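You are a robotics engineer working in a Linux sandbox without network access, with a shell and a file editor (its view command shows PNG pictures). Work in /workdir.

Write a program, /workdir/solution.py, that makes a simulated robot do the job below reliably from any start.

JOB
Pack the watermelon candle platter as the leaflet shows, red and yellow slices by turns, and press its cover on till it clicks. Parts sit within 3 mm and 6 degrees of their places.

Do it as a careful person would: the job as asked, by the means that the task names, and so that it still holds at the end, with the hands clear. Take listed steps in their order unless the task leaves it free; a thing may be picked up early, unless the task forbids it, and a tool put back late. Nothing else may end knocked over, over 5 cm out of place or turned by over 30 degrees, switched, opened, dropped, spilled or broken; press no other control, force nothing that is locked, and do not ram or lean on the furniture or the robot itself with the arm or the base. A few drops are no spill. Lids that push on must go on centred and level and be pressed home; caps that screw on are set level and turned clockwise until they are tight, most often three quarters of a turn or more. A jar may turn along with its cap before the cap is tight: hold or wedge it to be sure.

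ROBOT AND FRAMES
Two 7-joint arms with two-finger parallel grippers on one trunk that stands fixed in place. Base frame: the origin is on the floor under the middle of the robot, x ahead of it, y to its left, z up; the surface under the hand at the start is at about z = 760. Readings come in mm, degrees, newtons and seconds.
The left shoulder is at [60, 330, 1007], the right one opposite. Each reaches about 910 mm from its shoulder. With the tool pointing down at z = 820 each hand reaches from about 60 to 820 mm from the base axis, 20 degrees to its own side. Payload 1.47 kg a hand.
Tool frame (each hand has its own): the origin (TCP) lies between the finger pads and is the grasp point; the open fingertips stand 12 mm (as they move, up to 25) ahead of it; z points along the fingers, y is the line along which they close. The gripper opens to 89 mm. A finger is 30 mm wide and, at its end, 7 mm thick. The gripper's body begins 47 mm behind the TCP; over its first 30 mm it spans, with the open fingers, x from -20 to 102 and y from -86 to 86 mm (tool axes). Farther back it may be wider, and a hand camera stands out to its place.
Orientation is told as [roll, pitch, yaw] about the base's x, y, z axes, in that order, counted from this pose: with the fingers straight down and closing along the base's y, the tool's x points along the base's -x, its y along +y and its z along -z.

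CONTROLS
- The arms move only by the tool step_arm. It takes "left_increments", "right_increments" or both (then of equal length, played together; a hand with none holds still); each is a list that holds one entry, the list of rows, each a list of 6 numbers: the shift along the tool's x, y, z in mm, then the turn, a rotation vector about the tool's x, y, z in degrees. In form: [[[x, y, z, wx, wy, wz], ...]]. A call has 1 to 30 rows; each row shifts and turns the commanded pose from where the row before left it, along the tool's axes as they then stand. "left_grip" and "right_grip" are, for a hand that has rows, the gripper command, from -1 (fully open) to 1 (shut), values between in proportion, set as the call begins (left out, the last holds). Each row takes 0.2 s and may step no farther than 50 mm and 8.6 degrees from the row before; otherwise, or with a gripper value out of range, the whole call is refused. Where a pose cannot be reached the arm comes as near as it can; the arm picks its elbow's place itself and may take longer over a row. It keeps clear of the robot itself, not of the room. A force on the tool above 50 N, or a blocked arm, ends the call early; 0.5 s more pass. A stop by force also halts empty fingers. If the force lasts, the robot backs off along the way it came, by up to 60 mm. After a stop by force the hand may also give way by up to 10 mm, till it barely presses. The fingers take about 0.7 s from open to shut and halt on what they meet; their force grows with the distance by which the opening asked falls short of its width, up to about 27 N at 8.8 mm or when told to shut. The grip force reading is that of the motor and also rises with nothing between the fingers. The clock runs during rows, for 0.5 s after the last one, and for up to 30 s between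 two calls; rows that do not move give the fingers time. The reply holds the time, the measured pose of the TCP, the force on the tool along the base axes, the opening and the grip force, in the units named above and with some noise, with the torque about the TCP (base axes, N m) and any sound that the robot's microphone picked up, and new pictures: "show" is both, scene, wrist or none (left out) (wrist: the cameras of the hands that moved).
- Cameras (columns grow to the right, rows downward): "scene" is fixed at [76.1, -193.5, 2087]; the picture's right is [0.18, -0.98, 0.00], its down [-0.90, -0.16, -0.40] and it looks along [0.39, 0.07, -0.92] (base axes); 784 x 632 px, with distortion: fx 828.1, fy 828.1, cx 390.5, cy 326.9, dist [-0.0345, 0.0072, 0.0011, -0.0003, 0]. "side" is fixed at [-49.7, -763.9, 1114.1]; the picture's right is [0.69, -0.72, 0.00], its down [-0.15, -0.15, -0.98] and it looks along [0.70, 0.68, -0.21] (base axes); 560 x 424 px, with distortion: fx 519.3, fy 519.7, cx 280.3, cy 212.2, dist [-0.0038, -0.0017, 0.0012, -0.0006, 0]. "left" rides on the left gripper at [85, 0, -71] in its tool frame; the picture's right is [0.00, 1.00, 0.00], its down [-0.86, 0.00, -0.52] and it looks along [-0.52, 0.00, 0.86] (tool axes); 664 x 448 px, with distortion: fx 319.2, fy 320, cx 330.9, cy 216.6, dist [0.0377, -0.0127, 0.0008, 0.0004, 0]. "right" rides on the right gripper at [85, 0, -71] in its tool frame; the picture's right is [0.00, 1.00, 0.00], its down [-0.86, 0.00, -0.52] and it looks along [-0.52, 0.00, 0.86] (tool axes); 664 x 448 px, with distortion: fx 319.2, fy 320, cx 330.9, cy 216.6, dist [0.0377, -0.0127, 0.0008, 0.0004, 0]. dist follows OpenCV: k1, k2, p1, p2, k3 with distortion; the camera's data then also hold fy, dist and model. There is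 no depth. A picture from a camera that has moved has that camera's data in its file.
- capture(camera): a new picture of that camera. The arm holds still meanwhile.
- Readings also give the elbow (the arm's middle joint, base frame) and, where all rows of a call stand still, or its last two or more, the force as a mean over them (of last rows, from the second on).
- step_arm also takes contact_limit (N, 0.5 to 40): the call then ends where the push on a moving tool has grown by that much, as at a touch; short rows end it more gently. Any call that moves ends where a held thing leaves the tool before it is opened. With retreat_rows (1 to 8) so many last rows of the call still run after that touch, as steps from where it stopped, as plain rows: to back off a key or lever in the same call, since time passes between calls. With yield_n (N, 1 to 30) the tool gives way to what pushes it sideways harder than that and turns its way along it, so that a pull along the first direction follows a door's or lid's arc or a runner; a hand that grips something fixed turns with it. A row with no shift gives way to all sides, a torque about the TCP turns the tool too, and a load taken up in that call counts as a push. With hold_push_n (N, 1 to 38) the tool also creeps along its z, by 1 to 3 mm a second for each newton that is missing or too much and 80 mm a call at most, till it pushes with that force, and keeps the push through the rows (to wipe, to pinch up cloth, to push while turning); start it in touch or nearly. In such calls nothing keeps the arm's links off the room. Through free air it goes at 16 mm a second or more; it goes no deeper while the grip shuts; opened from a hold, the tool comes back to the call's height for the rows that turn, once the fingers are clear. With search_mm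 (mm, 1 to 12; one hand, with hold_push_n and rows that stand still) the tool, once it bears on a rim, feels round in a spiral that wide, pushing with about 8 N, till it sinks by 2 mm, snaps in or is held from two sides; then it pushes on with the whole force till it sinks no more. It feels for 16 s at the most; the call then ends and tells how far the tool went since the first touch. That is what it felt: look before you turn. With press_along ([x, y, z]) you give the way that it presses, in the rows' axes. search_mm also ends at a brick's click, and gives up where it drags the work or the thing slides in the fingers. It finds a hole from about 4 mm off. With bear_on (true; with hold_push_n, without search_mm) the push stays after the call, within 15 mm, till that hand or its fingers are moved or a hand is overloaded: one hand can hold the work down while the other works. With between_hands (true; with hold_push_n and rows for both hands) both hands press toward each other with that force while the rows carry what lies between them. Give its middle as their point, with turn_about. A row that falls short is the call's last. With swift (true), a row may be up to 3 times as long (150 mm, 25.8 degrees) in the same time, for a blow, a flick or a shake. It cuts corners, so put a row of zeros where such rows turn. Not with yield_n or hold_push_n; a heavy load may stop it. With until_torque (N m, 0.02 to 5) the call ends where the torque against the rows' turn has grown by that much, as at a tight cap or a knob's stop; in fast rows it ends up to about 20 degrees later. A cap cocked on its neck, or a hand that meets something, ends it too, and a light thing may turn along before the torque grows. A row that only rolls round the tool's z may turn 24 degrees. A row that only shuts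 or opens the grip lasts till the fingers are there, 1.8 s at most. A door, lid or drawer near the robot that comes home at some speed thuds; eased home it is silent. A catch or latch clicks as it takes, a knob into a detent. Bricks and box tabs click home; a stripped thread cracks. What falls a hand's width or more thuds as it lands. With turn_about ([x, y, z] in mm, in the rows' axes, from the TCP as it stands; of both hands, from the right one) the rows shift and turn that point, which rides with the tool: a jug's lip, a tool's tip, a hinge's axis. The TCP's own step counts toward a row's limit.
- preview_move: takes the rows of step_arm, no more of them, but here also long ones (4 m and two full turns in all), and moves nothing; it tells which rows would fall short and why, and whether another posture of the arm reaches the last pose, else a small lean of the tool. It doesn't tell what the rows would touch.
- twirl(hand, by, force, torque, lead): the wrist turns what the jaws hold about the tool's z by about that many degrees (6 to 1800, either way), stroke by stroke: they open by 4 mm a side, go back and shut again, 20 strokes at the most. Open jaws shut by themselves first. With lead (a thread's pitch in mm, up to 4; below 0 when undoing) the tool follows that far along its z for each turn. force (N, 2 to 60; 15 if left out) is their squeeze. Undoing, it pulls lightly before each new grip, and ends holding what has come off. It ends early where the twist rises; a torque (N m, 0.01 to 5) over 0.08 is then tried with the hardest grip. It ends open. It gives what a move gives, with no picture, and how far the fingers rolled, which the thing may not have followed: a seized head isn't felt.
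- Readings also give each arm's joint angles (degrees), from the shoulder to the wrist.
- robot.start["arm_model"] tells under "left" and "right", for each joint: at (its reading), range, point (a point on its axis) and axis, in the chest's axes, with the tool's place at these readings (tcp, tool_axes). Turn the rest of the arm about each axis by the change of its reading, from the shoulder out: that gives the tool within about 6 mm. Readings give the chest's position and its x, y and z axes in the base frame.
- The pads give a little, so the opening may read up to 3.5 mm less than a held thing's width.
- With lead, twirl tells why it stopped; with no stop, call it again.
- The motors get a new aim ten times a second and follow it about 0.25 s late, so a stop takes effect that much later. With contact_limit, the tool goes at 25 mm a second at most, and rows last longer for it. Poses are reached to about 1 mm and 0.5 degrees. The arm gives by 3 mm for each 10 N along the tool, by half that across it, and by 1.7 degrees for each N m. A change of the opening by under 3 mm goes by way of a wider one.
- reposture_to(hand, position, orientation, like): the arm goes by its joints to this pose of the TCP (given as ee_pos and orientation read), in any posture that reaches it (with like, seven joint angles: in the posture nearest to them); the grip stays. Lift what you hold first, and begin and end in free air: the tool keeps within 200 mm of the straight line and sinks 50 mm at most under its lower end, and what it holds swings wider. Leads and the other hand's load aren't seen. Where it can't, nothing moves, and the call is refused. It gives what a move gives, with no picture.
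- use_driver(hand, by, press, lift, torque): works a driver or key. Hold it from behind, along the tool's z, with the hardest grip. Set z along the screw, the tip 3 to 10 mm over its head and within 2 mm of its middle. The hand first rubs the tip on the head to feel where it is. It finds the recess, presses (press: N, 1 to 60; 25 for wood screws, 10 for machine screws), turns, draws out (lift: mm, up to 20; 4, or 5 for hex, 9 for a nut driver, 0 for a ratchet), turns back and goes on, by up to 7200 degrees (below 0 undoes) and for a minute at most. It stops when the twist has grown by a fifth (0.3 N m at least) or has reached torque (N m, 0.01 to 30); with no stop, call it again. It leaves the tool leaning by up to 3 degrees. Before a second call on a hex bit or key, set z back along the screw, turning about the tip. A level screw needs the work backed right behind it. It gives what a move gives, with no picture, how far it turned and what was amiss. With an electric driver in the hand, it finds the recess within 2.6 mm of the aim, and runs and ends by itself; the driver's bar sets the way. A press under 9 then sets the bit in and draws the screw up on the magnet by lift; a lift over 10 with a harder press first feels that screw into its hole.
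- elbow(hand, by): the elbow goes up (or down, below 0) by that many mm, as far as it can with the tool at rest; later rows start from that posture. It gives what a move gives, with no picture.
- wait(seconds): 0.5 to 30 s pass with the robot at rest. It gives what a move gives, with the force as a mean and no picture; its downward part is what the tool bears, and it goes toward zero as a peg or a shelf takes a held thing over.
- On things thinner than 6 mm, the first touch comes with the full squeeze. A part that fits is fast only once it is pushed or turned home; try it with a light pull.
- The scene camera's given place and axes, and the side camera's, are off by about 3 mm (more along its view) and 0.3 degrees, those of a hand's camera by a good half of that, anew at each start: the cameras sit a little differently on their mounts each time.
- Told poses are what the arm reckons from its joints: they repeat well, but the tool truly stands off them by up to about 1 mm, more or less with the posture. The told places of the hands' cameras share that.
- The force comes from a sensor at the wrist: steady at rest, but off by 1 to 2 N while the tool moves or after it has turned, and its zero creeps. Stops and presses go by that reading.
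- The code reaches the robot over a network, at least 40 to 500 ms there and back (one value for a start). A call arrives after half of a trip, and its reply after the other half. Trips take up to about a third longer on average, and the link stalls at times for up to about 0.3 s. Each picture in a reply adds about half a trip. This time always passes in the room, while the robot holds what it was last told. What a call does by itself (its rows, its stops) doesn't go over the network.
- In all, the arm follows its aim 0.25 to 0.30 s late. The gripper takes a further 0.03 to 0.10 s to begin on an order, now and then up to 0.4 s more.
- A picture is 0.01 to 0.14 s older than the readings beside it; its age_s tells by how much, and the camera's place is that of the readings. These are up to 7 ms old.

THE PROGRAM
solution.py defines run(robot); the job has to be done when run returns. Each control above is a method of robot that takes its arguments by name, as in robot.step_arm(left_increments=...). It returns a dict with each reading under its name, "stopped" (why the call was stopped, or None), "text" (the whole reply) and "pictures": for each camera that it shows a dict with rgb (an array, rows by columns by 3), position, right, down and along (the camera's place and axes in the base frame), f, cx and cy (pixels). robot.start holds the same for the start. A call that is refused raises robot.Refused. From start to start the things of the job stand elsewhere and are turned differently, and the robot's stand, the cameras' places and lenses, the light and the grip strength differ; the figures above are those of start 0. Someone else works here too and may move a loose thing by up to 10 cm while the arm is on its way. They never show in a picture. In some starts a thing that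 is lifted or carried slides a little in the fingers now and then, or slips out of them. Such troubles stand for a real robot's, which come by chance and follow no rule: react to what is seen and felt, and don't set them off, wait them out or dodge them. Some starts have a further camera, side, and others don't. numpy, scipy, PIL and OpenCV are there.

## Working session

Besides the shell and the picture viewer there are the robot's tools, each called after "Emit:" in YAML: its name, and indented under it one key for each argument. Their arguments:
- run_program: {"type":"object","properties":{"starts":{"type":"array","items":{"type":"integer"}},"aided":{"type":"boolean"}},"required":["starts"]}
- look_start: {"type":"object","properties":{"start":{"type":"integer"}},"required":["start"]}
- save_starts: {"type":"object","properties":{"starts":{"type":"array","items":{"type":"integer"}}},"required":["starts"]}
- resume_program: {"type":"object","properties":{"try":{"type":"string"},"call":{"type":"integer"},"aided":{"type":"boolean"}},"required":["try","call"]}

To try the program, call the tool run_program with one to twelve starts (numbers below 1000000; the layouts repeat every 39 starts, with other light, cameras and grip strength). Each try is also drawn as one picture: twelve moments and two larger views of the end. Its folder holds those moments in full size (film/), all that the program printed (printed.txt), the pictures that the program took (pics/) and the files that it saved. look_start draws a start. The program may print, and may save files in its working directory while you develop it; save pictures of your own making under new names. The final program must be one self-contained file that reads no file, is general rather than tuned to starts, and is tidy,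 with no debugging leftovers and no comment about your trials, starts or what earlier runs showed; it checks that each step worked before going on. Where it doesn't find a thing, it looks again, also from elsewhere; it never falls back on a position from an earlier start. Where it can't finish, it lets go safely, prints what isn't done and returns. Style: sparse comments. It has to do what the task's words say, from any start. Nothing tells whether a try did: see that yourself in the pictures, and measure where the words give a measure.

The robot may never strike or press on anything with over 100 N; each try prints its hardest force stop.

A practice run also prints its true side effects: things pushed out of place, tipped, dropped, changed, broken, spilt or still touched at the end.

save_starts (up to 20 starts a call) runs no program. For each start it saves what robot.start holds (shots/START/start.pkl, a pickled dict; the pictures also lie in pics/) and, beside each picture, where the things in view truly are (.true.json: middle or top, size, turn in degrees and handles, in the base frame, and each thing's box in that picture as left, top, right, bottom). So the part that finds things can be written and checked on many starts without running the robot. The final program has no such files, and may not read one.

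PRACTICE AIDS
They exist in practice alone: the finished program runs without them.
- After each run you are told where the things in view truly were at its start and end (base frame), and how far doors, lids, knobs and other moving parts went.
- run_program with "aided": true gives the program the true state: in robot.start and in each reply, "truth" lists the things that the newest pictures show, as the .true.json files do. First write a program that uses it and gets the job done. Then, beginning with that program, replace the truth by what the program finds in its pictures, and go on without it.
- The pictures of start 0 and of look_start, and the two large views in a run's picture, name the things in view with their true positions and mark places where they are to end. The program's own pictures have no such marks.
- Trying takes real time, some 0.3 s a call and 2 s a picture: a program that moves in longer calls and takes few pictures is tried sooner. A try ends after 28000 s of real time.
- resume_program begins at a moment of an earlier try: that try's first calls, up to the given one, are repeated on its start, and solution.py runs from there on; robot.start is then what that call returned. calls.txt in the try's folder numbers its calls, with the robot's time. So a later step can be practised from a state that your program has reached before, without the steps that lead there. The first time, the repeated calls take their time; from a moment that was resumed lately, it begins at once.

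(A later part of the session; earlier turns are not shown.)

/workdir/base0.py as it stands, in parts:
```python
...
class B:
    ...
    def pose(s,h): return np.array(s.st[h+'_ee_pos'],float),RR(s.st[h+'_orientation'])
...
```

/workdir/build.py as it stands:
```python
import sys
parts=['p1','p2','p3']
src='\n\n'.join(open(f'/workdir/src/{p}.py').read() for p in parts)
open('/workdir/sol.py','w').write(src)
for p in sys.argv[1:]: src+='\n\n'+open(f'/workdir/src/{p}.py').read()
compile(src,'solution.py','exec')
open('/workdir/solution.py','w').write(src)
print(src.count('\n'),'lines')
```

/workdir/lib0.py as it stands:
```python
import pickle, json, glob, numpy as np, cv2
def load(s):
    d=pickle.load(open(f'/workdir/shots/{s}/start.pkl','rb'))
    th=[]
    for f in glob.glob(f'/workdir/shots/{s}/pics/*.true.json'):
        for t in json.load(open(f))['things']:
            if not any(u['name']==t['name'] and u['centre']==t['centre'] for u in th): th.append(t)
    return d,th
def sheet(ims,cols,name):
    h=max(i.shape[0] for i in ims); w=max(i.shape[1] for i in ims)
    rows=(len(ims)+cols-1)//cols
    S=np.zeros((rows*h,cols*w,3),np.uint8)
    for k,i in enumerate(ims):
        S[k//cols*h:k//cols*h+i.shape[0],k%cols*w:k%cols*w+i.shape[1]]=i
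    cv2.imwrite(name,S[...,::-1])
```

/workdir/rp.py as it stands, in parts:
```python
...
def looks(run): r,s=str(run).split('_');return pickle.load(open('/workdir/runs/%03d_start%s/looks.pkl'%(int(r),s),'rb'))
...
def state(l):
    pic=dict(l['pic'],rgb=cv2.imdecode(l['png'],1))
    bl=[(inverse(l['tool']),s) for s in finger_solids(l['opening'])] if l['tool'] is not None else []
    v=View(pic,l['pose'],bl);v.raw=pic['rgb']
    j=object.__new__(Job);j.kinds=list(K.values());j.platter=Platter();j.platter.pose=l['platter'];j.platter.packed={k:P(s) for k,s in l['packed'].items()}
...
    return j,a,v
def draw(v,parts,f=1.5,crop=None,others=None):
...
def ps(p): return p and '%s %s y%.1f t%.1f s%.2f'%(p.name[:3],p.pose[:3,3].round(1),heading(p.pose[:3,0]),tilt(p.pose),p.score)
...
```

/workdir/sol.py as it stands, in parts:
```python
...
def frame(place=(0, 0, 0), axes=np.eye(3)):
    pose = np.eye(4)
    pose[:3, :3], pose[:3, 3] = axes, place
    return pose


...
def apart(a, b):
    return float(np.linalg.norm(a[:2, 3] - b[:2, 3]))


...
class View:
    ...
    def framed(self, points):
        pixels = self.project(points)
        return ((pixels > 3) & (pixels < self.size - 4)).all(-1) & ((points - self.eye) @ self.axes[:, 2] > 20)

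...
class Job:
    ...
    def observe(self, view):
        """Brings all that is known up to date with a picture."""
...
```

Emit:
run_program:
  starts: [200,301,402,503,604,705,806,907,1008,1109,1210,1324]

```text
start 200: the program ran to its end; ended at 366 s after 174 calls; force stops 0; side effects: none; picture: runs/017_start200/film.png
truly, at the start (base frame, mm): round gift platter middle [554.0, 91.0, 772.0], turned -69.0 degrees; round white candle middle [417.0, -124.0, 796.0], turned -80.0 degrees; red slice candle middle [350.0, 424.0, 781.0], turned -85.0 degrees; yellow slice candle middle [357.0, 336.0, 782.0], turned -16.0 degrees; red slice candle middle [610.0, 281.0, 785.0], turned 129.0 degrees; yellow slice candle middle [496.0, 459.0, 785.0], turned -36.0 degrees; red slice candle middle [522.0, 349.0, 785.0], turned 129.0 degrees; yellow slice candle middle [603.0, 425.0, 785.0], turned -97.0 degrees; clear platter cover middle [558.0, -185.0, 813.0], turned -92.0 degrees; platter cover board middle [518.0, -184.0, 764.0], turned -92.0 degrees; slice candle board middle [501.0, 361.0, 764.0], turned -92.0 degrees; platter leaflet middle [853.0, -98.0, 893.0], turned -90.0 degrees; craft stick middle [670.0, 535.0, 761.0], turned -92.0 degrees; craft stick middle [683.0, 524.0, 761.0], turned -92.0 degrees
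truly, at the end (base frame, mm): round gift platter middle [554.0, 91.0, 772.0], turned -69.0 degrees; round white candle middle [554.0, 90.0, 801.0], turned -59.0 degrees; red slice candle middle [571.0, 47.0, 790.0], turned -69.0 degrees; yellow slice candle middle [600.0, 83.0, 790.0], turned -9.0 degrees; red slice candle middle [508.0, 98.0, 790.0], turned 171.0 degrees; yellow slice candle middle [538.0, 135.0, 790.0], turned 110.0 degrees; red slice candle middle [584.0, 127.0, 790.0], turned 51.0 degrees; yellow slice candle middle [525.0, 54.0, 790.0], turned -129.0 degrees; clear platter cover middle [554.0, 91.0, 819.0], turned -71.0 degrees; sponge middle [425.0, -580.0, 776.0]; candle snuffer middle [457.0, -720.0, 775.0], turned 174.0 degrees; slice candle board middle [501.0, 361.0, 764.0], turned -92.0 degrees; trivet middle [650.0, -660.0, 769.0], turned -85.0 degrees; craft stick middle [670.0, 535.0, 761.0], turned -92.0 degrees
Setback: the yellow slice has shifted too far in the fingers
The platter is packed and its cover has clicked on.

start 301: the program ran to its end; ended at 379 s after 176 calls; force stops 0; side effects: none; picture: runs/017_start301/film.png
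truly, at the start (base frame, mm): round gift platter middle [595.0, -135.0, 772.0], turned -90.0 degrees; round white candle middle [413.0, -340.0, 796.0], turned 118.0 degrees; red slice candle middle [408.0, 194.0, 783.0], turned -133.0 degrees; yellow slice candle middle [459.0, 39.0, 785.0], turned 37.0 degrees; red slice candle middle [687.0, 53.0, 782.0], turned 135.0 degrees; yellow slice candle middle [513.0, 188.0, 785.0], turned -34.0 degrees; red slice candle middle [590.0, 8.0, 776.0], turned -122.0 degrees; yellow slice candle middle [683.0, 215.0, 783.0], turned -2.0 degrees; clear platter cover middle [593.0, -359.0, 813.0], turned -46.0 degrees; platter cover board middle [537.0, -394.0, 764.0], turned -91.0 degrees; slice candle board middle [545.0, 137.0, 764.0], turned -91.0 degrees
truly, at the end (base frame, mm): round gift platter middle [595.0, -135.0, 772.0], turned -90.0 degrees; round white candle middle [594.0, -135.0, 801.0], turned -91.0 degrees; red slice candle middle [555.0, -111.0, 790.0], turned 150.0 degrees; yellow slice candle middle [554.0, -157.0, 790.0], turned -150.0 degrees; red slice candle middle [636.0, -112.0, 790.0], turned 30.0 degrees; yellow slice candle middle [595.0, -88.0, 790.0], turned 90.0 degrees; red slice candle middle [595.0, -182.0, 790.0], turned -90.0 degrees; yellow slice candle middle [635.0, -158.0, 790.0], turned -30.0 degrees; clear platter cover middle [595.0, -135.0, 819.0], turned -16.0 degrees; kitchen scale tare button middle [414.0, 625.0, 779.0], slid to -0.0 (shut 0.0, open 2.0); kitchen scale middle [500.0, 680.0, 769.0], turned -90.0 degrees; platter cover board middle [537.0, -394.0, 764.0], turned -91.0 degrees; sponge middle [475.0, -780.0, 776.0]
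truly, parts that move: kitchen scale tare button slides from 0 (shut) to 2 (open) mm: -0 at the start, -0 to -0 on the way, -0 at the end
Setback: the white candle has shifted too far in the fingers
The platter is packed and its cover has clicked on.

start 402: the program ran to its end; ended at 360 s after 195 calls; force stops 0; side effects: none; picture: runs/017_start402/film.png
truly, at the start (base frame, mm): round gift platter middle [560.0, 63.0, 772.0], turned 71.0 degrees; round white candle middle [424.0, -138.0, 796.0], turned 22.0 degrees; red slice candle middle [442.0, 349.0, 785.0], turned 86.0 degrees; yellow slice candle middle [419.0, 234.0, 785.0], turned -154.0 degrees; red slice candle middle [667.0, 277.0, 784.0], turned -69.0 degrees; yellow slice candle middle [485.0, 433.0, 780.0], turned -27.0 degrees; red slice candle middle [521.0, 253.0, 785.0], turned -7.0 degrees; yellow slice candle middle [655.0, 404.0, 785.0], turned -120.0 degrees; clear platter cover middle [594.0, -177.0, 813.0], turned -87.0 degrees; platter cover board middle [554.0, -179.0, 764.0], turned -87.0 degrees; slice candle board middle [530.0, 307.0, 764.0], turned -86.0 degrees
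truly, at the end (base frame, mm): round gift platter middle [560.0, 63.0, 772.0], turned 71.0 degrees; round white candle middle [559.0, 63.0, 801.0], turned -174.0 degrees; red slice candle middle [529.0, 98.0, 790.0], turned 131.0 degrees; yellow slice candle middle [576.0, 107.0, 790.0], turned 71.0 degrees; red slice candle middle [546.0, 19.0, 790.0], turned -108.0 degrees; yellow slice candle middle [515.0, 54.0, 790.0], turned -168.0 degrees; red slice candle middle [606.0, 73.0, 790.0], turned 10.0 degrees; yellow slice candle middle [591.0, 29.0, 790.0], turned -48.0 degrees; clear platter cover middle [560.0, 63.0, 819.0], turned -75.0 degrees; sponge middle [475.0, -580.0, 776.0]; candle snuffer middle [507.0, -720.0, 775.0], turned 174.0 degrees; slice candle board middle [530.0, 307.0, 764.0], turned -86.0 degrees; kitchen scale tare button middle [414.0, 825.0, 779.0], slid to -0.0 (shut 0.0, open 2.0)
truly, parts that move: kitchen scale tare button slides from 0 (shut) to 2 (open) mm: -0 at the start, -0 to -0 on the way, -0 at the end
Setback: the yellow slice has shifted too far in the fingers
Setback: the yellow slice slipped out of the fingers
Setback: the white candle has shifted too far in the fingers
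The platter is packed and its cover has clicked on.

start 503: the program ran to its end; ended at 304 s after 159 calls; force stops 0; side effects: none; picture: runs/017_start503/film.png
truly, at the start (base frame, mm): round gift platter middle [557.0, -47.0, 772.0], turned -78.0 degrees; round white candle middle [353.0, -178.0, 787.0], turned -12.0 degrees; red slice candle middle [391.0, 223.0, 785.0], turned -21.0 degrees; yellow slice candle middle [360.0, -33.0, 776.0], turned -115.0 degrees; red slice candle middle [570.0, 148.0, 785.0], turned 169.0 degrees; yellow slice candle middle [502.0, 237.0, 785.0], turned 92.0 degrees; red slice candle middle [491.0, 174.0, 785.0], turned 78.0 degrees; yellow slice candle middle [586.0, 231.0, 785.0], turned 84.0 degrees; clear platter cover middle [549.0, -293.0, 813.0], turned 149.0 degrees; platter cover board middle [495.0, -340.0, 764.0], turned -90.0 degrees; slice candle board middle [498.0, 191.0, 764.0], turned -94.0 degrees; platter leaflet middle [836.0, -241.0, 893.0], turned -91.0 degrees
truly, at the end (base frame, mm): round gift platter middle [556.0, -47.0, 772.0], turned -78.0 degrees; round white candle middle [556.0, -48.0, 801.0], turned -1.0 degrees; red slice candle middle [547.0, -1.0, 790.0], turned 102.0 degrees; yellow slice candle middle [567.0, -92.0, 790.0], turned -79.0 degrees; red slice candle middle [601.0, -62.0, 790.0], turned -19.0 degrees; yellow slice candle middle [592.0, -17.0, 790.0], turned 41.0 degrees; red slice candle middle [522.0, -78.0, 790.0], turned -138.0 degrees; yellow slice candle middle [512.0, -32.0, 790.0], turned 161.0 degrees; clear platter cover middle [556.0, -47.0, 819.0], turned -170.0 degrees; sponge middle [425.0, -730.0, 776.0]; kitchen scale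 middle [450.0, 730.0, 769.0], turned -90.0 degrees; platter cover board middle [495.0, -340.0, 764.0], turned -90.0 degrees
Setback: the red slice slipped out of the fingers
The platter is packed and its cover has clicked on.

start 604: the program ran to its end; ended at 285 s after 144 calls; force stops 0; side effects: none; picture: runs/017_start604/film.png
truly, at the start (base frame, mm): round gift platter middle [506.0, -93.0, 772.0], turned 0.0 degrees; round white candle middle [394.0, -248.0, 796.0], turned 60.0 degrees; red slice candle middle [395.0, 171.0, 785.0], turned -73.0 degrees; yellow slice candle middle [436.0, 73.0, 785.0], turned -54.0 degrees; red slice candle middle [613.0, 108.0, 785.0], turned -164.0 degrees; yellow slice candle middle [515.0, 325.0, 776.0], turned 175.0 degrees; red slice candle middle [525.0, 174.0, 785.0], turned -3.0 degrees; yellow slice candle middle [598.0, 266.0, 785.0], turned 48.0 degrees; clear platter cover middle [553.0, -334.0, 813.0], turned -94.0 degrees; platter cover board middle [513.0, -331.0, 764.0], turned -94.0 degrees; slice candle board middle [516.0, 180.0, 764.0], turned -81.0 degrees; platter leaflet middle [829.0, -247.0, 893.0], turned -89.0 degrees
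truly, at the end (base frame, mm): round gift platter middle [506.0, -93.0, 772.0], turned 0.0 degrees; round white candle middle [505.0, -93.0, 801.0], turned 89.0 degrees; red slice candle middle [529.0, -133.0, 790.0], turned -60.0 degrees; yellow slice candle middle [483.0, -133.0, 790.0], turned -120.0 degrees; red slice candle middle [459.0, -92.0, 790.0], turned 179.0 degrees; yellow slice candle middle [483.0, -52.0, 790.0], turned 119.0 degrees; red slice candle middle [529.0, -52.0, 790.0], turned 59.0 degrees; yellow slice candle middle [552.0, -94.0, 790.0], turned -1.0 degrees; clear platter cover middle [506.0, -93.0, 819.0], turned -66.0 degrees; kitchen scale tare button middle [364.0, 675.0, 779.0], slid to -0.0 (shut 0.0, open 2.0); sponge middle [425.0, -730.0, 776.0]; kitchen scale middle [450.0, 730.0, 769.0], turned -90.0 degrees; platter cover board middle [513.0, -331.0, 764.0], turned -94.0 degrees
truly, parts that move: kitchen scale tare button slides from 0 (shut) to 2 (open) mm: -0 at the start, -0 to -0 on the way, -0 at the end
The platter is packed and its cover has clicked on.

start 705: the program ran to its end; ended at 253 s after 139 calls; force stops 0; side effects: none; picture: runs/017_start705/film.png
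truly, at the start (base frame, mm): round gift platter middle [658.0, 30.0, 772.0], turned -61.0 degrees; round white candle middle [457.0, -219.0, 796.0], turned 31.0 degrees; red slice candle middle [497.0, 368.0, 785.0], turned -125.0 degrees; yellow slice candle middle [469.0, 205.0, 785.0], turned 0.0 degrees; red slice candle middle [672.0, 227.0, 785.0], turned -98.0 degrees; yellow slice candle middle [586.0, 321.0, 785.0], turned 96.0 degrees; red slice candle middle [587.0, 227.0, 785.0], turned -78.0 degrees; yellow slice candle middle [714.0, 365.0, 785.0], turned -110.0 degrees; clear platter cover middle [646.0, -221.0, 813.0], turned -56.0 degrees; kitchen scale tare button middle [464.0, 775.0, 779.0], slid to -0.0 (shut 0.0, open 2.0); platter cover board middle [578.0, -236.0, 764.0], turned -89.0 degrees
truly, at the end (base frame, mm): round gift platter middle [658.0, 30.0, 772.0], turned -61.0 degrees; round white candle middle [658.0, 30.0, 801.0], turned 59.0 degrees; red slice candle middle [683.0, 70.0, 790.0], turned 59.0 degrees; yellow slice candle middle [705.0, 29.0, 790.0], turned -2.0 degrees; red slice candle middle [612.0, 31.0, 790.0], turned 179.0 degrees; yellow slice candle middle [637.0, 71.0, 790.0], turned 119.0 degrees; red slice candle middle [682.0, -10.0, 790.0], turned -61.0 degrees; yellow slice candle middle [635.0, -9.0, 790.0], turned -121.0 degrees; clear platter cover middle [658.0, 30.0, 819.0], turned -28.0 degrees; sponge middle [525.0, -630.0, 776.0]; candle snuffer middle [558.0, -770.0, 775.0], turned 174.0 degrees
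truly, parts that move: kitchen scale tare button slides from 0 (shut) to 2 (open) mm: -0 at the start, -0 to -0 on the way, -0 at the end
The platter is packed and its cover has clicked on.

start 806: the program ran to its end; ended at 282 s after 142 calls; force stops 0; side effects: none; picture: runs/017_start806/film.png
truly, at the start (base frame, mm): round gift platter middle [496.0, 11.0, 772.0], turned 93.0 degrees; round white candle middle [369.0, -218.0, 796.0], turned -2.0 degrees; red slice candle middle [406.0, 355.0, 785.0], turned -91.0 degrees; yellow slice candle middle [375.0, 213.0, 785.0], turned -162.0 degrees; red slice candle middle [587.0, 165.0, 783.0], turned 95.0 degrees; yellow slice candle middle [498.0, 320.0, 785.0], turned 97.0 degrees; red slice candle middle [498.0, 164.0, 783.0], turned -156.0 degrees; yellow slice candle middle [614.0, 374.0, 785.0], turned 0.0 degrees; clear platter cover middle [539.0, -241.0, 813.0], turned -9.0 degrees; slice candle board middle [499.0, 273.0, 764.0], turned -89.0 degrees; platter cover board middle [473.0, -227.0, 764.0], turned -98.0 degrees; platter leaflet middle [807.0, -135.0, 893.0], turned -89.0 degrees
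truly, at the end (base frame, mm): round gift platter middle [495.0, 11.0, 772.0], turned 93.0 degrees; round white candle middle [495.0, 10.0, 801.0], turned 0.0 degrees; red slice candle middle [454.0, 33.0, 790.0], turned 153.0 degrees; yellow slice candle middle [456.0, -15.0, 790.0], turned -147.0 degrees; red slice candle middle [535.0, 36.0, 790.0], turned 32.0 degrees; yellow slice candle middle [536.0, -11.0, 790.0], turned -28.0 degrees; red slice candle middle [498.0, -36.0, 790.0], turned -87.0 degrees; yellow slice candle middle [494.0, 57.0, 790.0], turned 92.0 degrees; clear platter cover middle [495.0, 11.0, 819.0], turned 22.0 degrees; sponge middle [425.0, -630.0, 776.0]; kitchen scale tare button middle [364.0, 775.0, 779.0], slid to -0.0 (shut 0.0, open 2.0); candle snuffer middle [457.0, -770.0, 775.0], turned 174.0 degrees; slice candle board middle [499.0, 273.0, 764.0], turned -89.0 degrees; platter cover board middle [473.0, -227.0, 764.0], turned -98.0 degrees; kitchen scale middle [450.0, 830.0, 769.0], turned -90.0 degrees; craft stick middle [670.0, 485.0, 761.0], turned -92.0 degrees
truly, parts that move: kitchen scale tare button slides from 0 (shut) to 2 (open) mm: -0 at the start, -0 to -0 on the way, -0 at the end
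The platter is packed and its cover has clicked on.

start 907: the program ran to its end; ended at 724 s after 381 calls; force stops 0; side effects: none; picture: runs/017_start907/film.png
truly, at the start (base frame, mm): round gift platter middle [530.0, -140.0, 772.0], turned -70.0 degrees; round white candle middle [367.0, -402.0, 796.0], turned 151.0 degrees; red slice candle middle [400.0, 214.0, 782.0], turned 83.0 degrees; yellow slice candle middle [321.0, 18.0, 779.0], turned -43.0 degrees; red slice candle middle [597.0, 51.0, 785.0], turned -78.0 degrees; yellow slice candle middle [486.0, 147.0, 785.0], turned 93.0 degrees; red slice candle middle [481.0, 53.0, 785.0], turned -81.0 degrees; yellow slice candle middle [571.0, 142.0, 785.0], turned 85.0 degrees; clear platter cover middle [535.0, -378.0, 813.0], turned -86.0 degrees; slice candle board middle [484.0, 100.0, 764.0], turned -93.0 degrees; platter cover board middle [495.0, -381.0, 764.0], turned -86.0 degrees; craft stick middle [670.0, 335.0, 761.0], turned -92.0 degrees; craft stick middle [683.0, 324.0, 761.0], turned -92.0 degrees; craft stick middle [712.0, 319.0, 761.0], turned -88.0 degrees; craft stick middle [697.0, 341.0, 761.0], turned -90.0 degrees; craft stick middle [737.0, 347.0, 761.0], turned -81.0 degrees
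truly, at the end (base frame, mm): round gift platter middle [531.0, -141.0, 772.0], turned -71.0 degrees; round white candle middle [531.0, -141.0, 801.0], turned 82.0 degrees; red slice candle middle [517.0, -97.0, 790.0], turned 108.0 degrees; yellow slice candle middle [545.0, -185.0, 790.0], turned -72.0 degrees; red slice candle middle [500.0, -176.0, 790.0], turned -131.0 degrees; yellow slice candle middle [485.0, -132.0, 790.0], turned 168.0 degrees; red slice candle middle [577.0, -151.0, 790.0], turned -12.0 degrees; yellow slice candle middle [562.0, -106.0, 790.0], turned 48.0 degrees; clear platter cover middle [531.0, -141.0, 819.0], turned -66.0 degrees; kitchen scale middle [450.0, 680.0, 769.0], turned -90.0 degrees; platter cover board middle [495.0, -381.0, 764.0], turned -86.0 degrees; wax pellet tub middle [645.0, 690.0, 815.0], turned -70.0 degrees
Setback: the yellow slice did not go into its place
Setback: the yellow slice did not go into its place
Setback: the platter is not packed as it was
Setback: the platter is not packed as it was
Setback: the platter is not packed as it was
Setback: the red slice did not go into its place
Setback: the red slice slipped out of the fingers
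Setback: the white candle has shifted too far in the fingers
The platter is packed and its cover has clicked on.

start 1008: the program ran to its end; ended at 359 s after 170 calls; force stops 0; side effects: none; picture: runs/017_start1008/film.png
truly, at the start (base frame, mm): round gift platter middle [602.0, -99.0, 772.0], turned -93.0 degrees; round white candle middle [391.0, -193.0, 787.0], turned -105.0 degrees; red slice candle middle [417.0, 215.0, 785.0], turned -85.0 degrees; yellow slice candle middle [444.0, 43.0, 780.0], turned 56.0 degrees; red slice candle middle [685.0, 117.0, 783.0], turned 74.0 degrees; yellow slice candle middle [562.0, 264.0, 785.0], turned 155.0 degrees; red slice candle middle [565.0, 46.0, 780.0], turned 7.0 degrees; yellow slice candle middle [647.0, 258.0, 785.0], turned -9.0 degrees; clear platter cover middle [610.0, -297.0, 813.0], turned 170.0 degrees; slice candle board middle [545.0, 170.0, 764.0], turned -90.0 degrees; platter cover board middle [545.0, -340.0, 764.0], turned -90.0 degrees
truly, at the end (base frame, mm): round gift platter middle [602.0, -99.0, 772.0], turned -93.0 degrees; round white candle middle [602.0, -100.0, 801.0], turned -109.0 degrees; red slice candle middle [601.0, -146.0, 790.0], turned -92.0 degrees; yellow slice candle middle [641.0, -124.0, 790.0], turned -33.0 degrees; red slice candle middle [644.0, -78.0, 790.0], turned 27.0 degrees; yellow slice candle middle [605.0, -52.0, 790.0], turned 86.0 degrees; red slice candle middle [563.0, -73.0, 790.0], turned 147.0 degrees; yellow slice candle middle [561.0, -120.0, 790.0], turned -154.0 degrees; clear platter cover middle [602.0, -99.0, 819.0], turned -163.0 degrees; kitchen scale middle [500.0, 730.0, 769.0], turned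 -90.0 degrees; platter cover board middle [545.0, -340.0, 764.0], turned -90.0 degrees
Setback: the red slice slipped out of the fingers
Setback: the yellow slice slipped out of the fingers
The platter is packed and its cover has clicked on.

start 1109: the program ran to its end; ended at 331 s after 182 calls; force stops 0; side effects: none; picture: runs/017_start1109/film.png
truly, at the start (base frame, mm): round gift platter middle [649.0, -31.0, 772.0], turned -92.0 degrees; round white candle middle [478.0, -206.0, 796.0], turned -72.0 degrees; red slice candle middle [553.0, 337.0, 782.0], turned 120.0 degrees; yellow slice candle middle [470.0, 178.0, 785.0], turned -18.0 degrees; red slice candle middle [723.0, 169.0, 785.0], turned -128.0 degrees; yellow slice candle middle [617.0, 241.0, 785.0], turned 79.0 degrees; red slice candle middle [595.0, 173.0, 785.0], turned -78.0 degrees; yellow slice candle middle [692.0, 335.0, 782.0], turned -62.0 degrees; clear platter cover middle [635.0, -248.0, 813.0], turned -43.0 degrees; slice candle board middle [595.0, 220.0, 764.0], turned -90.0 degrees; platter cover board middle [583.0, -282.0, 764.0], turned -96.0 degrees
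truly, at the end (base frame, mm): round gift platter middle [649.0, -31.0, 772.0], turned -92.0 degrees; round white candle middle [649.0, -32.0, 801.0], turned 165.0 degrees; red slice candle middle [651.0, 15.0, 790.0], turned 88.0 degrees; yellow slice candle middle [648.0, -78.0, 790.0], turned -92.0 degrees; red slice candle middle [608.0, -53.0, 790.0], turned -152.0 degrees; yellow slice candle middle [610.0, -7.0, 790.0], turned 147.0 degrees; red slice candle middle [689.0, -56.0, 790.0], turned -32.0 degrees; yellow slice candle middle [691.0, -10.0, 790.0], turned 27.0 degrees; clear platter cover middle [649.0, -31.0, 819.0], turned -16.0 degrees; kitchen scale tare button middle [464.0, 725.0, 779.0], slid to -0.0 (shut 0.0, open 2.0); sponge middle [525.0, -680.0, 776.0]; kitchen scale middle [550.0, 780.0, 769.0], turned -90.0 degrees; platter cover board middle [583.0, -282.0, 764.0], turned -96.0 degrees
truly, parts that move: kitchen scale tare button slides from 0 (shut) to 2 (open) mm: -0 at the start, -0 to -0 on the way, -0 at the end
Setback: the white candle has shifted too far in the fingers
The platter is packed and its cover has clicked on.

start 1210: the program ran to its end; ended at 254 s after 138 calls; force stops 0; side effects: none; picture: runs/017_start1210/film.png
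truly, at the start (base frame, mm): round gift platter middle [462.0, -99.0, 772.0], turned 99.0 degrees; round white candle middle [284.0, -304.0, 787.0], turned 127.0 degrees; red slice candle middle [294.0, 183.0, 781.0], turned -72.0 degrees; yellow slice candle middle [364.0, 45.0, 780.0], turned -166.0 degrees; red slice candle middle [579.0, 98.0, 784.0], turned 39.0 degrees; yellow slice candle middle [445.0, 217.0, 785.0], turned 96.0 degrees; red slice candle middle [445.0, 123.0, 785.0], turned -78.0 degrees; yellow slice candle middle [535.0, 262.0, 785.0], turned -60.0 degrees; clear platter cover middle [510.0, -314.0, 813.0], turned 110.0 degrees; slice candle board middle [445.0, 170.0, 764.0], turned -90.0 degrees; platter cover board middle [445.0, -340.0, 764.0], turned -90.0 degrees; craft stick middle [633.0, 374.0, 761.0], turned -92.0 degrees; craft stick middle [620.0, 385.0, 761.0], turned -92.0 degrees; craft stick middle [662.0, 369.0, 761.0], turned -88.0 degrees; craft stick middle [647.0, 391.0, 761.0], turned -90.0 degrees; silicone spatula middle [847.0, 145.0, 854.0], turned 73.0 degrees
truly, at the end (base frame, mm): round gift platter middle [462.0, -99.0, 772.0], turned 99.0 degrees; round white candle middle [462.0, -100.0, 801.0], turned 166.0 degrees; red slice candle middle [454.0, -53.0, 790.0], turned 97.0 degrees; yellow slice candle middle [469.0, -145.0, 790.0], turned -80.0 degrees; red slice candle middle [505.0, -116.0, 790.0], turned -22.0 degrees; yellow slice candle middle [498.0, -70.0, 790.0], turned 39.0 degrees; red slice candle middle [425.0, -129.0, 790.0], turned -141.0 degrees; yellow slice candle middle [419.0, -83.0, 790.0], turned 160.0 degrees; clear platter cover middle [462.0, -99.0, 819.0], turned 150.0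 degrees; sponge middle [375.0, -730.0, 776.0]; kitchen scale middle [400.0, 730.0, 769.0], turned -90.0 degrees; platter cover board middle [445.0, -340.0, 764.0], turned -90.0 degrees; spoon rest middle [625.0, -520.0, 774.0], turned -6.0 degrees; craft stick middle [620.0, 385.0, 761.0], turned -92.0 degrees; craft stick middle [633.0, 374.0, 761.0], turned -92.0 degrees; craft stick middle [647.0, 391.0, 761.0], turned -90.0 degrees
The platter is packed and its cover has clicked on.

start 1324: the program ran to its end; ended at 340 s after 174 calls; force stops 0; side effects: none; picture: runs/017_start1324/film.png
truly, at the start (base frame, mm): round gift platter middle [608.0, -87.0, 772.0], turned -82.0 degrees; round white candle middle [438.0, -339.0, 778.0], turned -90.0 degrees; red slice candle middle [481.0, 238.0, 785.0], turned -144.0 degrees; yellow slice candle middle [464.0, 38.0, 782.0], turned -174.0 degrees; red slice candle middle [721.0, 71.0, 785.0], turned -68.0 degrees; yellow slice candle middle [602.0, 191.0, 785.0], turned 92.0 degrees; red slice candle middle [595.0, 97.0, 785.0], turned -82.0 degrees; yellow slice candle middle [720.0, 215.0, 785.0], turned -14.0 degrees; clear platter cover middle [657.0, -313.0, 813.0], turned -93.0 degrees; slice candle board middle [598.0, 144.0, 764.0], turned -94.0 degrees
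truly, at the end (base frame, mm): round gift platter middle [608.0, -87.0, 772.0], turned -82.0 degrees; round white candle middle [608.0, -87.0, 801.0], turned 28.0 degrees; red slice candle middle [565.0, -70.0, 790.0], turned 159.0 degrees; yellow slice candle middle [652.0, -104.0, 790.0], turned -22.0 degrees; red slice candle middle [615.0, -133.0, 790.0], turned -81.0 degrees; yellow slice candle middle [602.0, -41.0, 790.0], turned 98.0 degrees; red slice candle middle [645.0, -58.0, 790.0], turned 38.0 degrees; yellow slice candle middle [572.0, -115.0, 790.0], turned -142.0 degrees; clear platter cover middle [608.0, -87.0, 819.0], turned -54.0 degrees; kitchen scale tare button middle [464.0, 675.0, 779.0], slid to -0.0 (shut 0.0, open 2.0); sponge middle [525.0, -730.0, 776.0]; kitchen scale middle [550.0, 730.0, 769.0], turned -90.0 degrees
truly, parts that move: kitchen scale tare button slides from 0 (shut) to 2 (open) mm: -0 at the start, -0 to -0 on the way, -0 at the end
The platter is packed and its cover has clicked on.
```

```bash
cd /workdir && cp solution.py final_017.py && python3 build.py dev && ls runs/017_start907 && sed -n 95,100p runs/017_start907/calls.txt | cut -c1-200; ls runs/017_start907/pics | wc -l
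```

```text
1576 lines
calls.txt
film
film.png
pics
printed.txt
solution.py
95 182.1 s step_arm
96 183.2 s step_arm
97 184.3 s step_arm
98 185.8 s step_arm
99 186.0 s preview_move
100 189.5 s step_arm
254
```

Emit:
run_program:
  starts: [907,301,1109]
  aided: true

```text
start 907: the program ran to its end; ended at 208 s after 113 calls; force stops 0; side effects: none; picture: runs/018_start907/film.png
truly, at the start (base frame, mm): round gift platter middle [530.0, -140.0, 772.0], turned -70.0 degrees; round white candle middle [367.0, -402.0, 796.0], turned 151.0 degrees; red slice candle middle [400.0, 214.0, 782.0], turned 83.0 degrees; yellow slice candle middle [321.0, 18.0, 779.0], turned -43.0 degrees; red slice candle middle [597.0, 51.0, 785.0], turned -78.0 degrees; yellow slice candle middle [486.0, 147.0, 785.0], turned 93.0 degrees; red slice candle middle [481.0, 53.0, 785.0], turned -81.0 degrees; yellow slice candle middle [571.0, 142.0, 785.0], turned 85.0 degrees; clear platter cover middle [535.0, -378.0, 813.0], turned -86.0 degrees; slice candle board middle [484.0, 100.0, 764.0], turned -93.0 degrees; platter cover board middle [495.0, -381.0, 764.0], turned -86.0 degrees; craft stick middle [670.0, 335.0, 761.0], turned -92.0 degrees; craft stick middle [683.0, 324.0, 761.0], turned -92.0 degrees; craft stick middle [712.0, 319.0, 761.0], turned -88.0 degrees; craft stick middle [697.0, 341.0, 761.0], turned -90.0 degrees; craft stick middle [737.0, 347.0, 761.0], turned -81.0 degrees
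truly, at the end (base frame, mm): round gift platter middle [530.0, -140.0, 772.0], turned -70.0 degrees; round white candle middle [367.0, -402.0, 796.0], turned 151.0 degrees; red slice candle middle [515.0, -96.0, 790.0], turned 110.0 degrees; yellow slice candle middle [547.0, -183.0, 790.0], turned -70.0 degrees; red slice candle middle [501.0, -176.0, 790.0], turned -130.0 degrees; yellow slice candle middle [455.0, -44.0, 782.0], turned 61.0 degrees; red slice candle middle [576.0, -148.0, 790.0], turned -11.0 degrees; yellow slice candle middle [560.0, -105.0, 790.0], turned 49.0 degrees; clear platter cover middle [535.0, -378.0, 813.0], turned -86.0 degrees; kitchen scale middle [450.0, 680.0, 769.0], turned -90.0 degrees; platter cover board middle [495.0, -381.0, 764.0], turned -86.0 degrees; wax pellet tub middle [645.0, 690.0, 815.0], turned -70.0 degrees
Setback: the yellow slice slipped out of the fingers
Setback: no hand can get at the yellow slice
Setback: no hand can get at the yellow slice
Setback: no hand can get at the yellow slice
Setback: no hand can get at the yellow slice
Setback: no hand can get at the yellow slice
Setback: no hand can get at the yellow slice
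Setback: no hand can get at the yellow slice
Setback: no hand can get at the yellow slice
Not done: 1 x yellow slice, 1 x white candle, 1 x cover

start 301: the program ran to its end; ended at 340 s after 160 calls; force stops 0; side effects: none; picture: runs/018_start301/film.png
truly, at the start (base frame, mm): round gift platter middle [595.0, -135.0, 772.0], turned -90.0 degrees; round white candle middle [413.0, -340.0, 796.0], turned 118.0 degrees; red slice candle middle [408.0, 194.0, 783.0], turned -133.0 degrees; yellow slice candle middle [459.0, 39.0, 785.0], turned 37.0 degrees; red slice candle middle [687.0, 53.0, 782.0], turned 135.0 degrees; yellow slice candle middle [513.0, 188.0, 785.0], turned -34.0 degrees; red slice candle middle [590.0, 8.0, 776.0], turned -122.0 degrees; yellow slice candle middle [683.0, 215.0, 783.0], turned -2.0 degrees; clear platter cover middle [593.0, -359.0, 813.0], turned -46.0 degrees; platter cover board middle [537.0, -394.0, 764.0], turned -91.0 degrees; slice candle board middle [545.0, 137.0, 764.0], turned -91.0 degrees
truly, at the end (base frame, mm): round gift platter middle [595.0, -135.0, 772.0], turned -90.0 degrees; round white candle middle [595.0, -135.0, 801.0], turned 147.0 degrees; red slice candle middle [555.0, -111.0, 790.0], turned 150.0 degrees; yellow slice candle middle [555.0, -157.0, 790.0], turned -150.0 degrees; red slice candle middle [635.0, -112.0, 790.0], turned 30.0 degrees; yellow slice candle middle [595.0, -88.0, 790.0], turned 90.0 degrees; red slice candle middle [596.0, -182.0, 790.0], turned -90.0 degrees; yellow slice candle middle [635.0, -158.0, 790.0], turned -30.0 degrees; clear platter cover middle [595.0, -135.0, 819.0], turned -16.0 degrees; kitchen scale tare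 button middle [414.0, 625.0, 779.0], slid to -0.0 (shut 0.0, open 2.0); kitchen scale middle [500.0, 680.0, 769.0], turned -90.0 degrees; platter cover board middle [537.0, -394.0, 764.0], turned -91.0 degrees; sponge middle [475.0, -780.0, 776.0]
truly, parts that move: kitchen scale tare button slides from 0 (shut) to 2 (open) mm: -0 at the start, -0 to -0 on the way, -0 at the end
The platter is packed and its cover has clicked on.

start 1109: the program ran to its end; ended at 291 s after 161 calls; force stops 0; side effects: none; picture: runs/018_start1109/film.png
truly, at the start (base frame, mm): round gift platter middle [649.0, -31.0, 772.0], turned -92.0 degrees; round white candle middle [478.0, -206.0, 796.0], turned -72.0 degrees; red slice candle middle [553.0, 337.0, 782.0], turned 120.0 degrees; yellow slice candle middle [470.0, 178.0, 785.0], turned -18.0 degrees; red slice candle middle [723.0, 169.0, 785.0], turned -128.0 degrees; yellow slice candle middle [617.0, 241.0, 785.0], turned 79.0 degrees; red slice candle middle [595.0, 173.0, 785.0], turned -78.0 degrees; yellow slice candle middle [692.0, 335.0, 782.0], turned -62.0 degrees; clear platter cover middle [635.0, -248.0, 813.0], turned -43.0 degrees; slice candle board middle [595.0, 220.0, 764.0], turned -90.0 degrees; platter cover board middle [583.0, -282.0, 764.0], turned -96.0 degrees
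truly, at the end (base frame, mm): round gift platter middle [649.0, -31.0, 772.0], turned -92.0 degrees; round white candle middle [649.0, -32.0, 801.0], turned -75.0 degrees; red slice candle middle [652.0, 15.0, 790.0], turned 88.0 degrees; yellow slice candle middle [648.0, -78.0, 790.0], turned -92.0 degrees; red slice candle middle [608.0, -53.0, 790.0], turned -152.0 degrees; yellow slice candle middle [610.0, -6.0, 790.0], turned 148.0 degrees; red slice candle middle [689.0, -56.0, 790.0], turned -32.0 degrees; yellow slice candle middle [691.0, -10.0, 790.0], turned 27.0 degrees; clear platter cover middle [649.0, -31.0, 819.0], turned -16.0 degrees; kitchen scale tare button middle [464.0, 725.0, 779.0], slid to -0.0 (shut 0.0, open 2.0); sponge middle [525.0, -680.0, 776.0]; kitchen scale middle [550.0, 780.0, 769.0], turned -90.0 degrees; platter cover board middle [583.0, -282.0, 764.0], turned -96.0 degrees
truly, parts that move: kitchen scale tare button slides from 0 (shut) to 2 (open) mm: -0 at the start, -0 to -0 on the way, -0 at the end
The platter is packed and its cover has clicked on.
```

```bash
cd /workdir && ./sm 18 | cut -c1-500; ./lg 18_907 96 108 200 '^   (packed|truth)' | cut -c1-200; cat rp.py
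```

```text
== 018_start1109 END calls 161 looks 46 cpu 23 real 558
 S rL0>2(t10) rL0>4(t9) rL0>4 rR15>0 t yR0>5 yL0>3 yL15>N(t14) t yL30>1 wR0>w cR0>c <snap>
== 018_start301 END calls 160 looks 47 cpu 25 real 621
 S rR0>5 rR0>5 t rR30>1(t16) rR0>3(t14) t yR0>4 yL0>2 yL0>N(t22) t yR30>0 t wR0>w cR0>c <snap> t
== 018_start907 END calls 113 looks 36 cpu 25 real 392
 S rL0>2(t16) t rR0>0 t rR0>4 t yR0>3 [#64 L17 the yellow slice slipped out of the fingers] S yL0>1 t yR0>5(t14) t [#104 L28 no hand can get at the yellow slice] S [#106 L29 no hand can get at the yellow slice] S [#106 L30 no hand can get at the yellow slice] S [#106 L31 no hand can get at the yellow slice] S [#106 L32 no hand can get at the yellow slice] S [#106 L33 no hand can get at the yellow slice] S [#106 L34 no hand can get at the yellow slice] S [#106 L35 no hand can get at the yellow sl
  #97 step r n17 [549.5, -192.8, 861.9] [0.1, 0.0, -160.7] F [-0.1, -0.1, -0.5] w 44.0 q [-5. 49.  0.] t 183.5 
LOAD yellow slice shift [-0.1  0.   0.1] turn [0. 0. 0.] s0.98
LOOK 26 (#97) 0.2s pla [ 531.  -140.5  759.9] y-10.6 t0.1 s0.91
   loose whi [ 369.  -405.5  798.5] y-0.0 t0.4 s1.00 | cov [ 540.7 -383.9  848.7] y0.0 t0.8 s0.99 | yel [454.  -43.7 782.5] y49.2 t90.8 s0.99
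  #98 step r n2 [549.5, -192.5, 851.7] [0.1, 0.0, -160.6] F [0.1, 0.1, -0.6] w 44.0 q [-6. 47.  0.] t 185.0 
  #99 step r n6 [549.6, -191.9, 826.6] [0.1, 0.0, -160.6] F [0.2, -0.1, -0.5] w 44.0 q [-7. 44.  1.] t 186.9 
  #100 step r n8 [546.9, -184.2, 824.4] [0.0, -0.1, -160.6] F [-1.0, -0.9, -0.2] w 44.0 q [-7. 43.  2.] t 189.2 
LOAD yellow slice shift [ 0.3 -0.  -0.2] turn [ 0.  -0.  -0.1] s0.97
LOOK 27 (#100) 0.3s pla [ 530.4 -140.4  759.6] y-10.4 t0.0 s0.91
   loose whi [ 369.  -405.5  798.5] y-0.0 t0.4 s1.00 | cov [ 540.7 -383.9  848.7] y0.0 t0.8 s0.99 | yel [454.  -43.7 782.5] y49.2 t90.8 s0.99
  #101 step r n9 [546.0, -183.1, 811.9] [0.0, 0.0, -160.6] F [-0.1, -0.2, 0.2] w 44.0 q [-7. 42.  3.] t 192.4 ["stopped in row 9 (right hand): the force on the tool changed by as much as was asked; th
RELEASE
  #102 step r n1 [546.0, -183.0, 811.9] [0.0, 0.0, -160.6] F [0.1, 0.1, 0.1] w 52.0 q [-7. 42.  3.] t 193.5 
  #103 step r n4 [546.1, -183.5, 842.6] [0.0, 0.1, -160.6] F [0.3, 0.2, -0.1] w 52.0 q [-6. 46.  2.] t 195.0 
  #104 step r n4 [546.1, -183.5, 878.9] [0.0, 0.0, -160.6] F [0.2, 0.2, -0.1] w 88.8 q [-4. 51.  1.] t 196.5 
LOOK 28 (#104) 0.4s pla [ 530.6 -139.9  759.6] y-10.1 t0.1 s0.89
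   loose whi [ 369.  -405.5  798.5] y-0.0 t0.4 s1.00 | cov [ 540.7 -383.9  848.7] y0.0 t0.8 s0.99 | yel [454.  -42.8 781.3] y70.9 t89.4 s0.91
SETBACK no hand can get at the yellow slice
FREE_HANDS
SURVEY
  #106 step r n12 [310.4, -521.1, 1025.4] [-0.1, 0.0, 142.2] F [0.1, 0.3, -0.2] w 88.8 q [-6. 76.  6.] t 201.1 
LOOK 29 (#107) 0.2s pla [ 530.6 -139.9  759.6] y-10.1 t0.1 s0.75
   loose whi [ 369.  -405.5  798.5] y-0.0 t0.4 s1.00 | cov [ 540.7 -383.9  848.7] y0.0 t0.8 s0.99 | yel [454.  -42.8 781.3] y70.9 t89.4 s0.67
SETBACK no hand can get at the yellow slice
FREE_HANDS
SURVEY
LOOK 30 (#108) 0.2s pla [ 530.6 -139.9  759.6] y-10.1 t0.1 s0.75
   loose whi [ 369.  -405.5  798.5] y-0.0 t0.4 s0.99 | cov [ 540.7 -383.9  848.7] y0.0 t0.8 s0.99 | yel [454.  -42.8 781.3] y70.9 t89.4 s0.67
SETBACK no hand can get at the yellow slice
FREE_HANDS
SURVEY
LOOK 31 (#109) 0.2s pla [ 530.6 -139.9  759.6] y-10.1 t0.1 s0.74
   loose whi [ 369.  -405.5  798.5] y-0.0 t0.4 s1.00 | cov [ 540.7 -383.9  848.7] y0.0 t0.8 s0.99 | yel [454.  -42.8 781.3] y70.9 t89.4 s0.67
SETBACK no hand can get at the yellow slice
FREE_HANDS
SURVEY
LOOK 32 (#110) 0.2s pla [ 530.6 -139.9  759.6] y-10.1 t0.1 s0.74
   loose whi [ 369.  -405.5  798.5] y-0.0 t0.4 s1.00 | cov [ 540.7 -383.9  848.7] y0.0 t0.8 s0.99 | yel [454.  -42.8 781.3] y70.9 t89.4 s0.67
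SETBACK no hand can get at the yellow slice
FREE_HANDS
SURVEY
LOOK 33 (#111) 0.2s pla [ 530.6 -139.9  759.6] y-10.1 t0.1 s0.74
   loose whi [ 369.  -405.5  798.5] y-0.0 t0.4 s1.00 | cov [ 540.7 -383.9  848.7] y0.0 t0.8 s1.00 | yel [454.  -42.8 781.3] y70.9 t89.4 s0.67
SETBACK no hand can get at the yellow slice
FREE_HANDS
SURVEY
LOOK 34 (#112) 0.2s pla [ 530.6 -139.9  759.6] y-10.1 t0.1 s0.74
   loose whi [ 369.  -405.5  798.5] y-0.0 t0.4 s1.00 | cov [ 540.7 -383.9  848.7] y0.0 t0.8 s0.99 | yel [454.  -42.8 781.3] y70.9 t89.4 s0.67
SETBACK no hand can get at the yellow slice
FREE_HANDS
SURVEY
LOOK 35 (#113) 0.2s pla [ 530.6 -139.9  759.6] y-10.1 t0.1 s0.74
   loose whi [ 369.  -405.5  798.5] y-0.0 t0.4 s0.99 | cov [ 540.7 -383.9  848.7] y0.0 t0.8 s0.99 | yel [454.  -42.8 781.3] y70.9 t89.4 s0.67
SETBACK no hand can get at the yellow slice
FREE_HANDS
END calls 113 looks 36 cpu 25 real 392
import sys,pickle,glob,time
from sol import *
from lib0 import sheet
np.set_printoptions(precision=2,suppress=True,linewidth=170)
K={k.name:k for k in (Slice(RED),Slice(YELLOW),Candle(),Cover())}
def P(s): return K[s[0]].at(s[1],s[2])
def looks(run): r,s=str(run).split('_');return pickle.load(open('/workdir/runs/%03d_start%s/looks.pkl'%(int(r),s),'rb'))
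class A:
    def held(s): return s.load.at(s.tool@s.load.pose)
def state(l):
    pic=dict(l['pic'],rgb=cv2.imdecode(l['png'],1))
    bl=[(inverse(l['tool']),s) for s in finger_solids(l['opening'])] if l['tool'] is not None else []
    v=View(pic,l['pose'],bl);v.raw=pic['rgb']
    j=object.__new__(Job);j.kinds=list(K.values());j.platter=Platter();j.platter.pose=l['platter'];j.platter.packed={k:P(s) for k,s in l['packed'].items()}
    j.loose=[P(s) for s in l['loose']];j.lost_at=None;j.overview=v if l['cam']=='scene' else None
    a=A();a.heard_snap=False;a.tool=l['tool'];a.opening=l['opening'];a.load=l['load'] and P(l['load']);j.arms=[a]
    return j,a,v
def draw(v,parts,f=1.5,crop=None,others=None):
    im=cv2.resize(v.raw,None,fx=f,fy=f,interpolation=cv2.INTER_CUBIC)
    for p in parts:
        if p is None or p.pose is None:continue
        Q=v.edges(p.outline,p.pose,[o for o in (parts if others is None else others) if o is not p and o is not None and o.pose is not None])[0]
        for u in v.project(Q):cv2.circle(im,tuple((((u+.5)*f-.5)*8).astype(int)),8,(0,255,255),-1,cv2.LINE_AA,3)
        cv2.putText(im,'%.2f'%p.score,tuple((v.project(p.pose[:3,3])*f).astype(int)),0,.5,(0,0,255),2)
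    if crop is not None:
        c,r=crop;u=(v.project(c)*f).astype(int);u=np.clip(u,r,np.array(im.shape[1::-1])-r);im=im[u[1]-r:u[1]+r,u[0]-r:u[0]+r]
    return im
def ps(p): return p and '%s %s y%.1f t%.1f s%.2f'%(p.name[:3],p.pose[:3,3].round(1),heading(p.pose[:3,0]),tilt(p.pose),p.score)
if __name__=='__main__':
    Ls=looks(sys.argv[1]);ims=[];f=float(sys.argv[3]) if len(sys.argv)>3 else 1
    for i in eval(sys.argv[2]+','):
        j,a,v=state(Ls[i])
        try:
            if a.load:j.check_load(a,v)
        except Setback as e:print(i,e)
        j.observe(v)
        h=[a.load.at(a.held().pose,a.load.score)] if a.load else []
        ims.append(draw(v,[j.platter]+j.loose+h,f));cv2.putText(ims[-1],str(i),(5,20),0,.7,(255,255,0),2)
    sheet(ims,min(len(ims),int(2000/ims[0].shape[1])),'v/a.png')
```

```bash
cd /workdir && export OMP_NUM_THREADS=1 OPENBLAS_NUM_THREADS=1 && cat > t21.py <<'E'
from rp import *
Ls=looks('18_907');ims=[]
for i in (18,21,22,23,26,28,29):
    j,a,v=state(Ls[i]);j.observe(v)
    p=[p for p in j.loose if p.name[0]=='y' and apart(p.pose,frame([454,-43,0]))<40]
    if p:
        print(i,ps(p[0]),'up in part frame',p[0].pose[2,:3],[ (t['centre'],t['yaw'],t['tilt']) for t in Ls[i]['truth'] if t['name'].startswith('yellow') and abs(t['centre'][0]-454)<30 and abs(t['centre'][1]+43)<30])
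        if v.framed(p[0].pose[None,:3,3])[0]: ims.append(draw(v,p,3 if Ls[i]['cam']=='scene' else 1.3,(p[0].pose[:3,3],150)))
sheet(ims,len(ims),'v/a.png')
E
python3 t21.py
```

```text
18 yel [457.4 -47.5 784.5] y22.1 t92.0 s0.67 up in part frame [-1.   -0.04 -0.04] [([455.0, -44.0, 782.0], 61.0, 90)]
21 yel [457.4 -47.5 784.5] y22.1 t92.0 s0.73 up in part frame [-1.   -0.04 -0.04] [([455.0, -44.0, 782.0], 61.0, 90)]
22 yel [457.4 -47.5 784.5] y22.1 t92.0 s0.73 up in part frame [-1.   -0.04 -0.04] [([455.0, -44.0, 782.0], 61.0, 90)]
23 yel [454.1 -43.2 781.7] y74.2 t89.1 s0.85 up in part frame [-1.   -0.07  0.02] [([455.0, -44.0, 782.0], 61.0, 90)]
26 yel [454.  -43.7 782.5] y49.2 t90.8 s0.99 up in part frame [-1.   -0.07 -0.01] [([455.0, -44.0, 782.0], 61.0, 90)]
28 yel [454.  -42.8 781.3] y70.9 t89.4 s0.91 up in part frame [-1.   -0.06  0.01] [([455.0, -44.0, 782.0], 61.0, 90)]
29 yel [454.  -42.8 781.3] y70.9 t89.4 s0.67 up in part frame [-1.   -0.06  0.01] [([455.0, -44.0, 782.0], 61.0, 90)]
```

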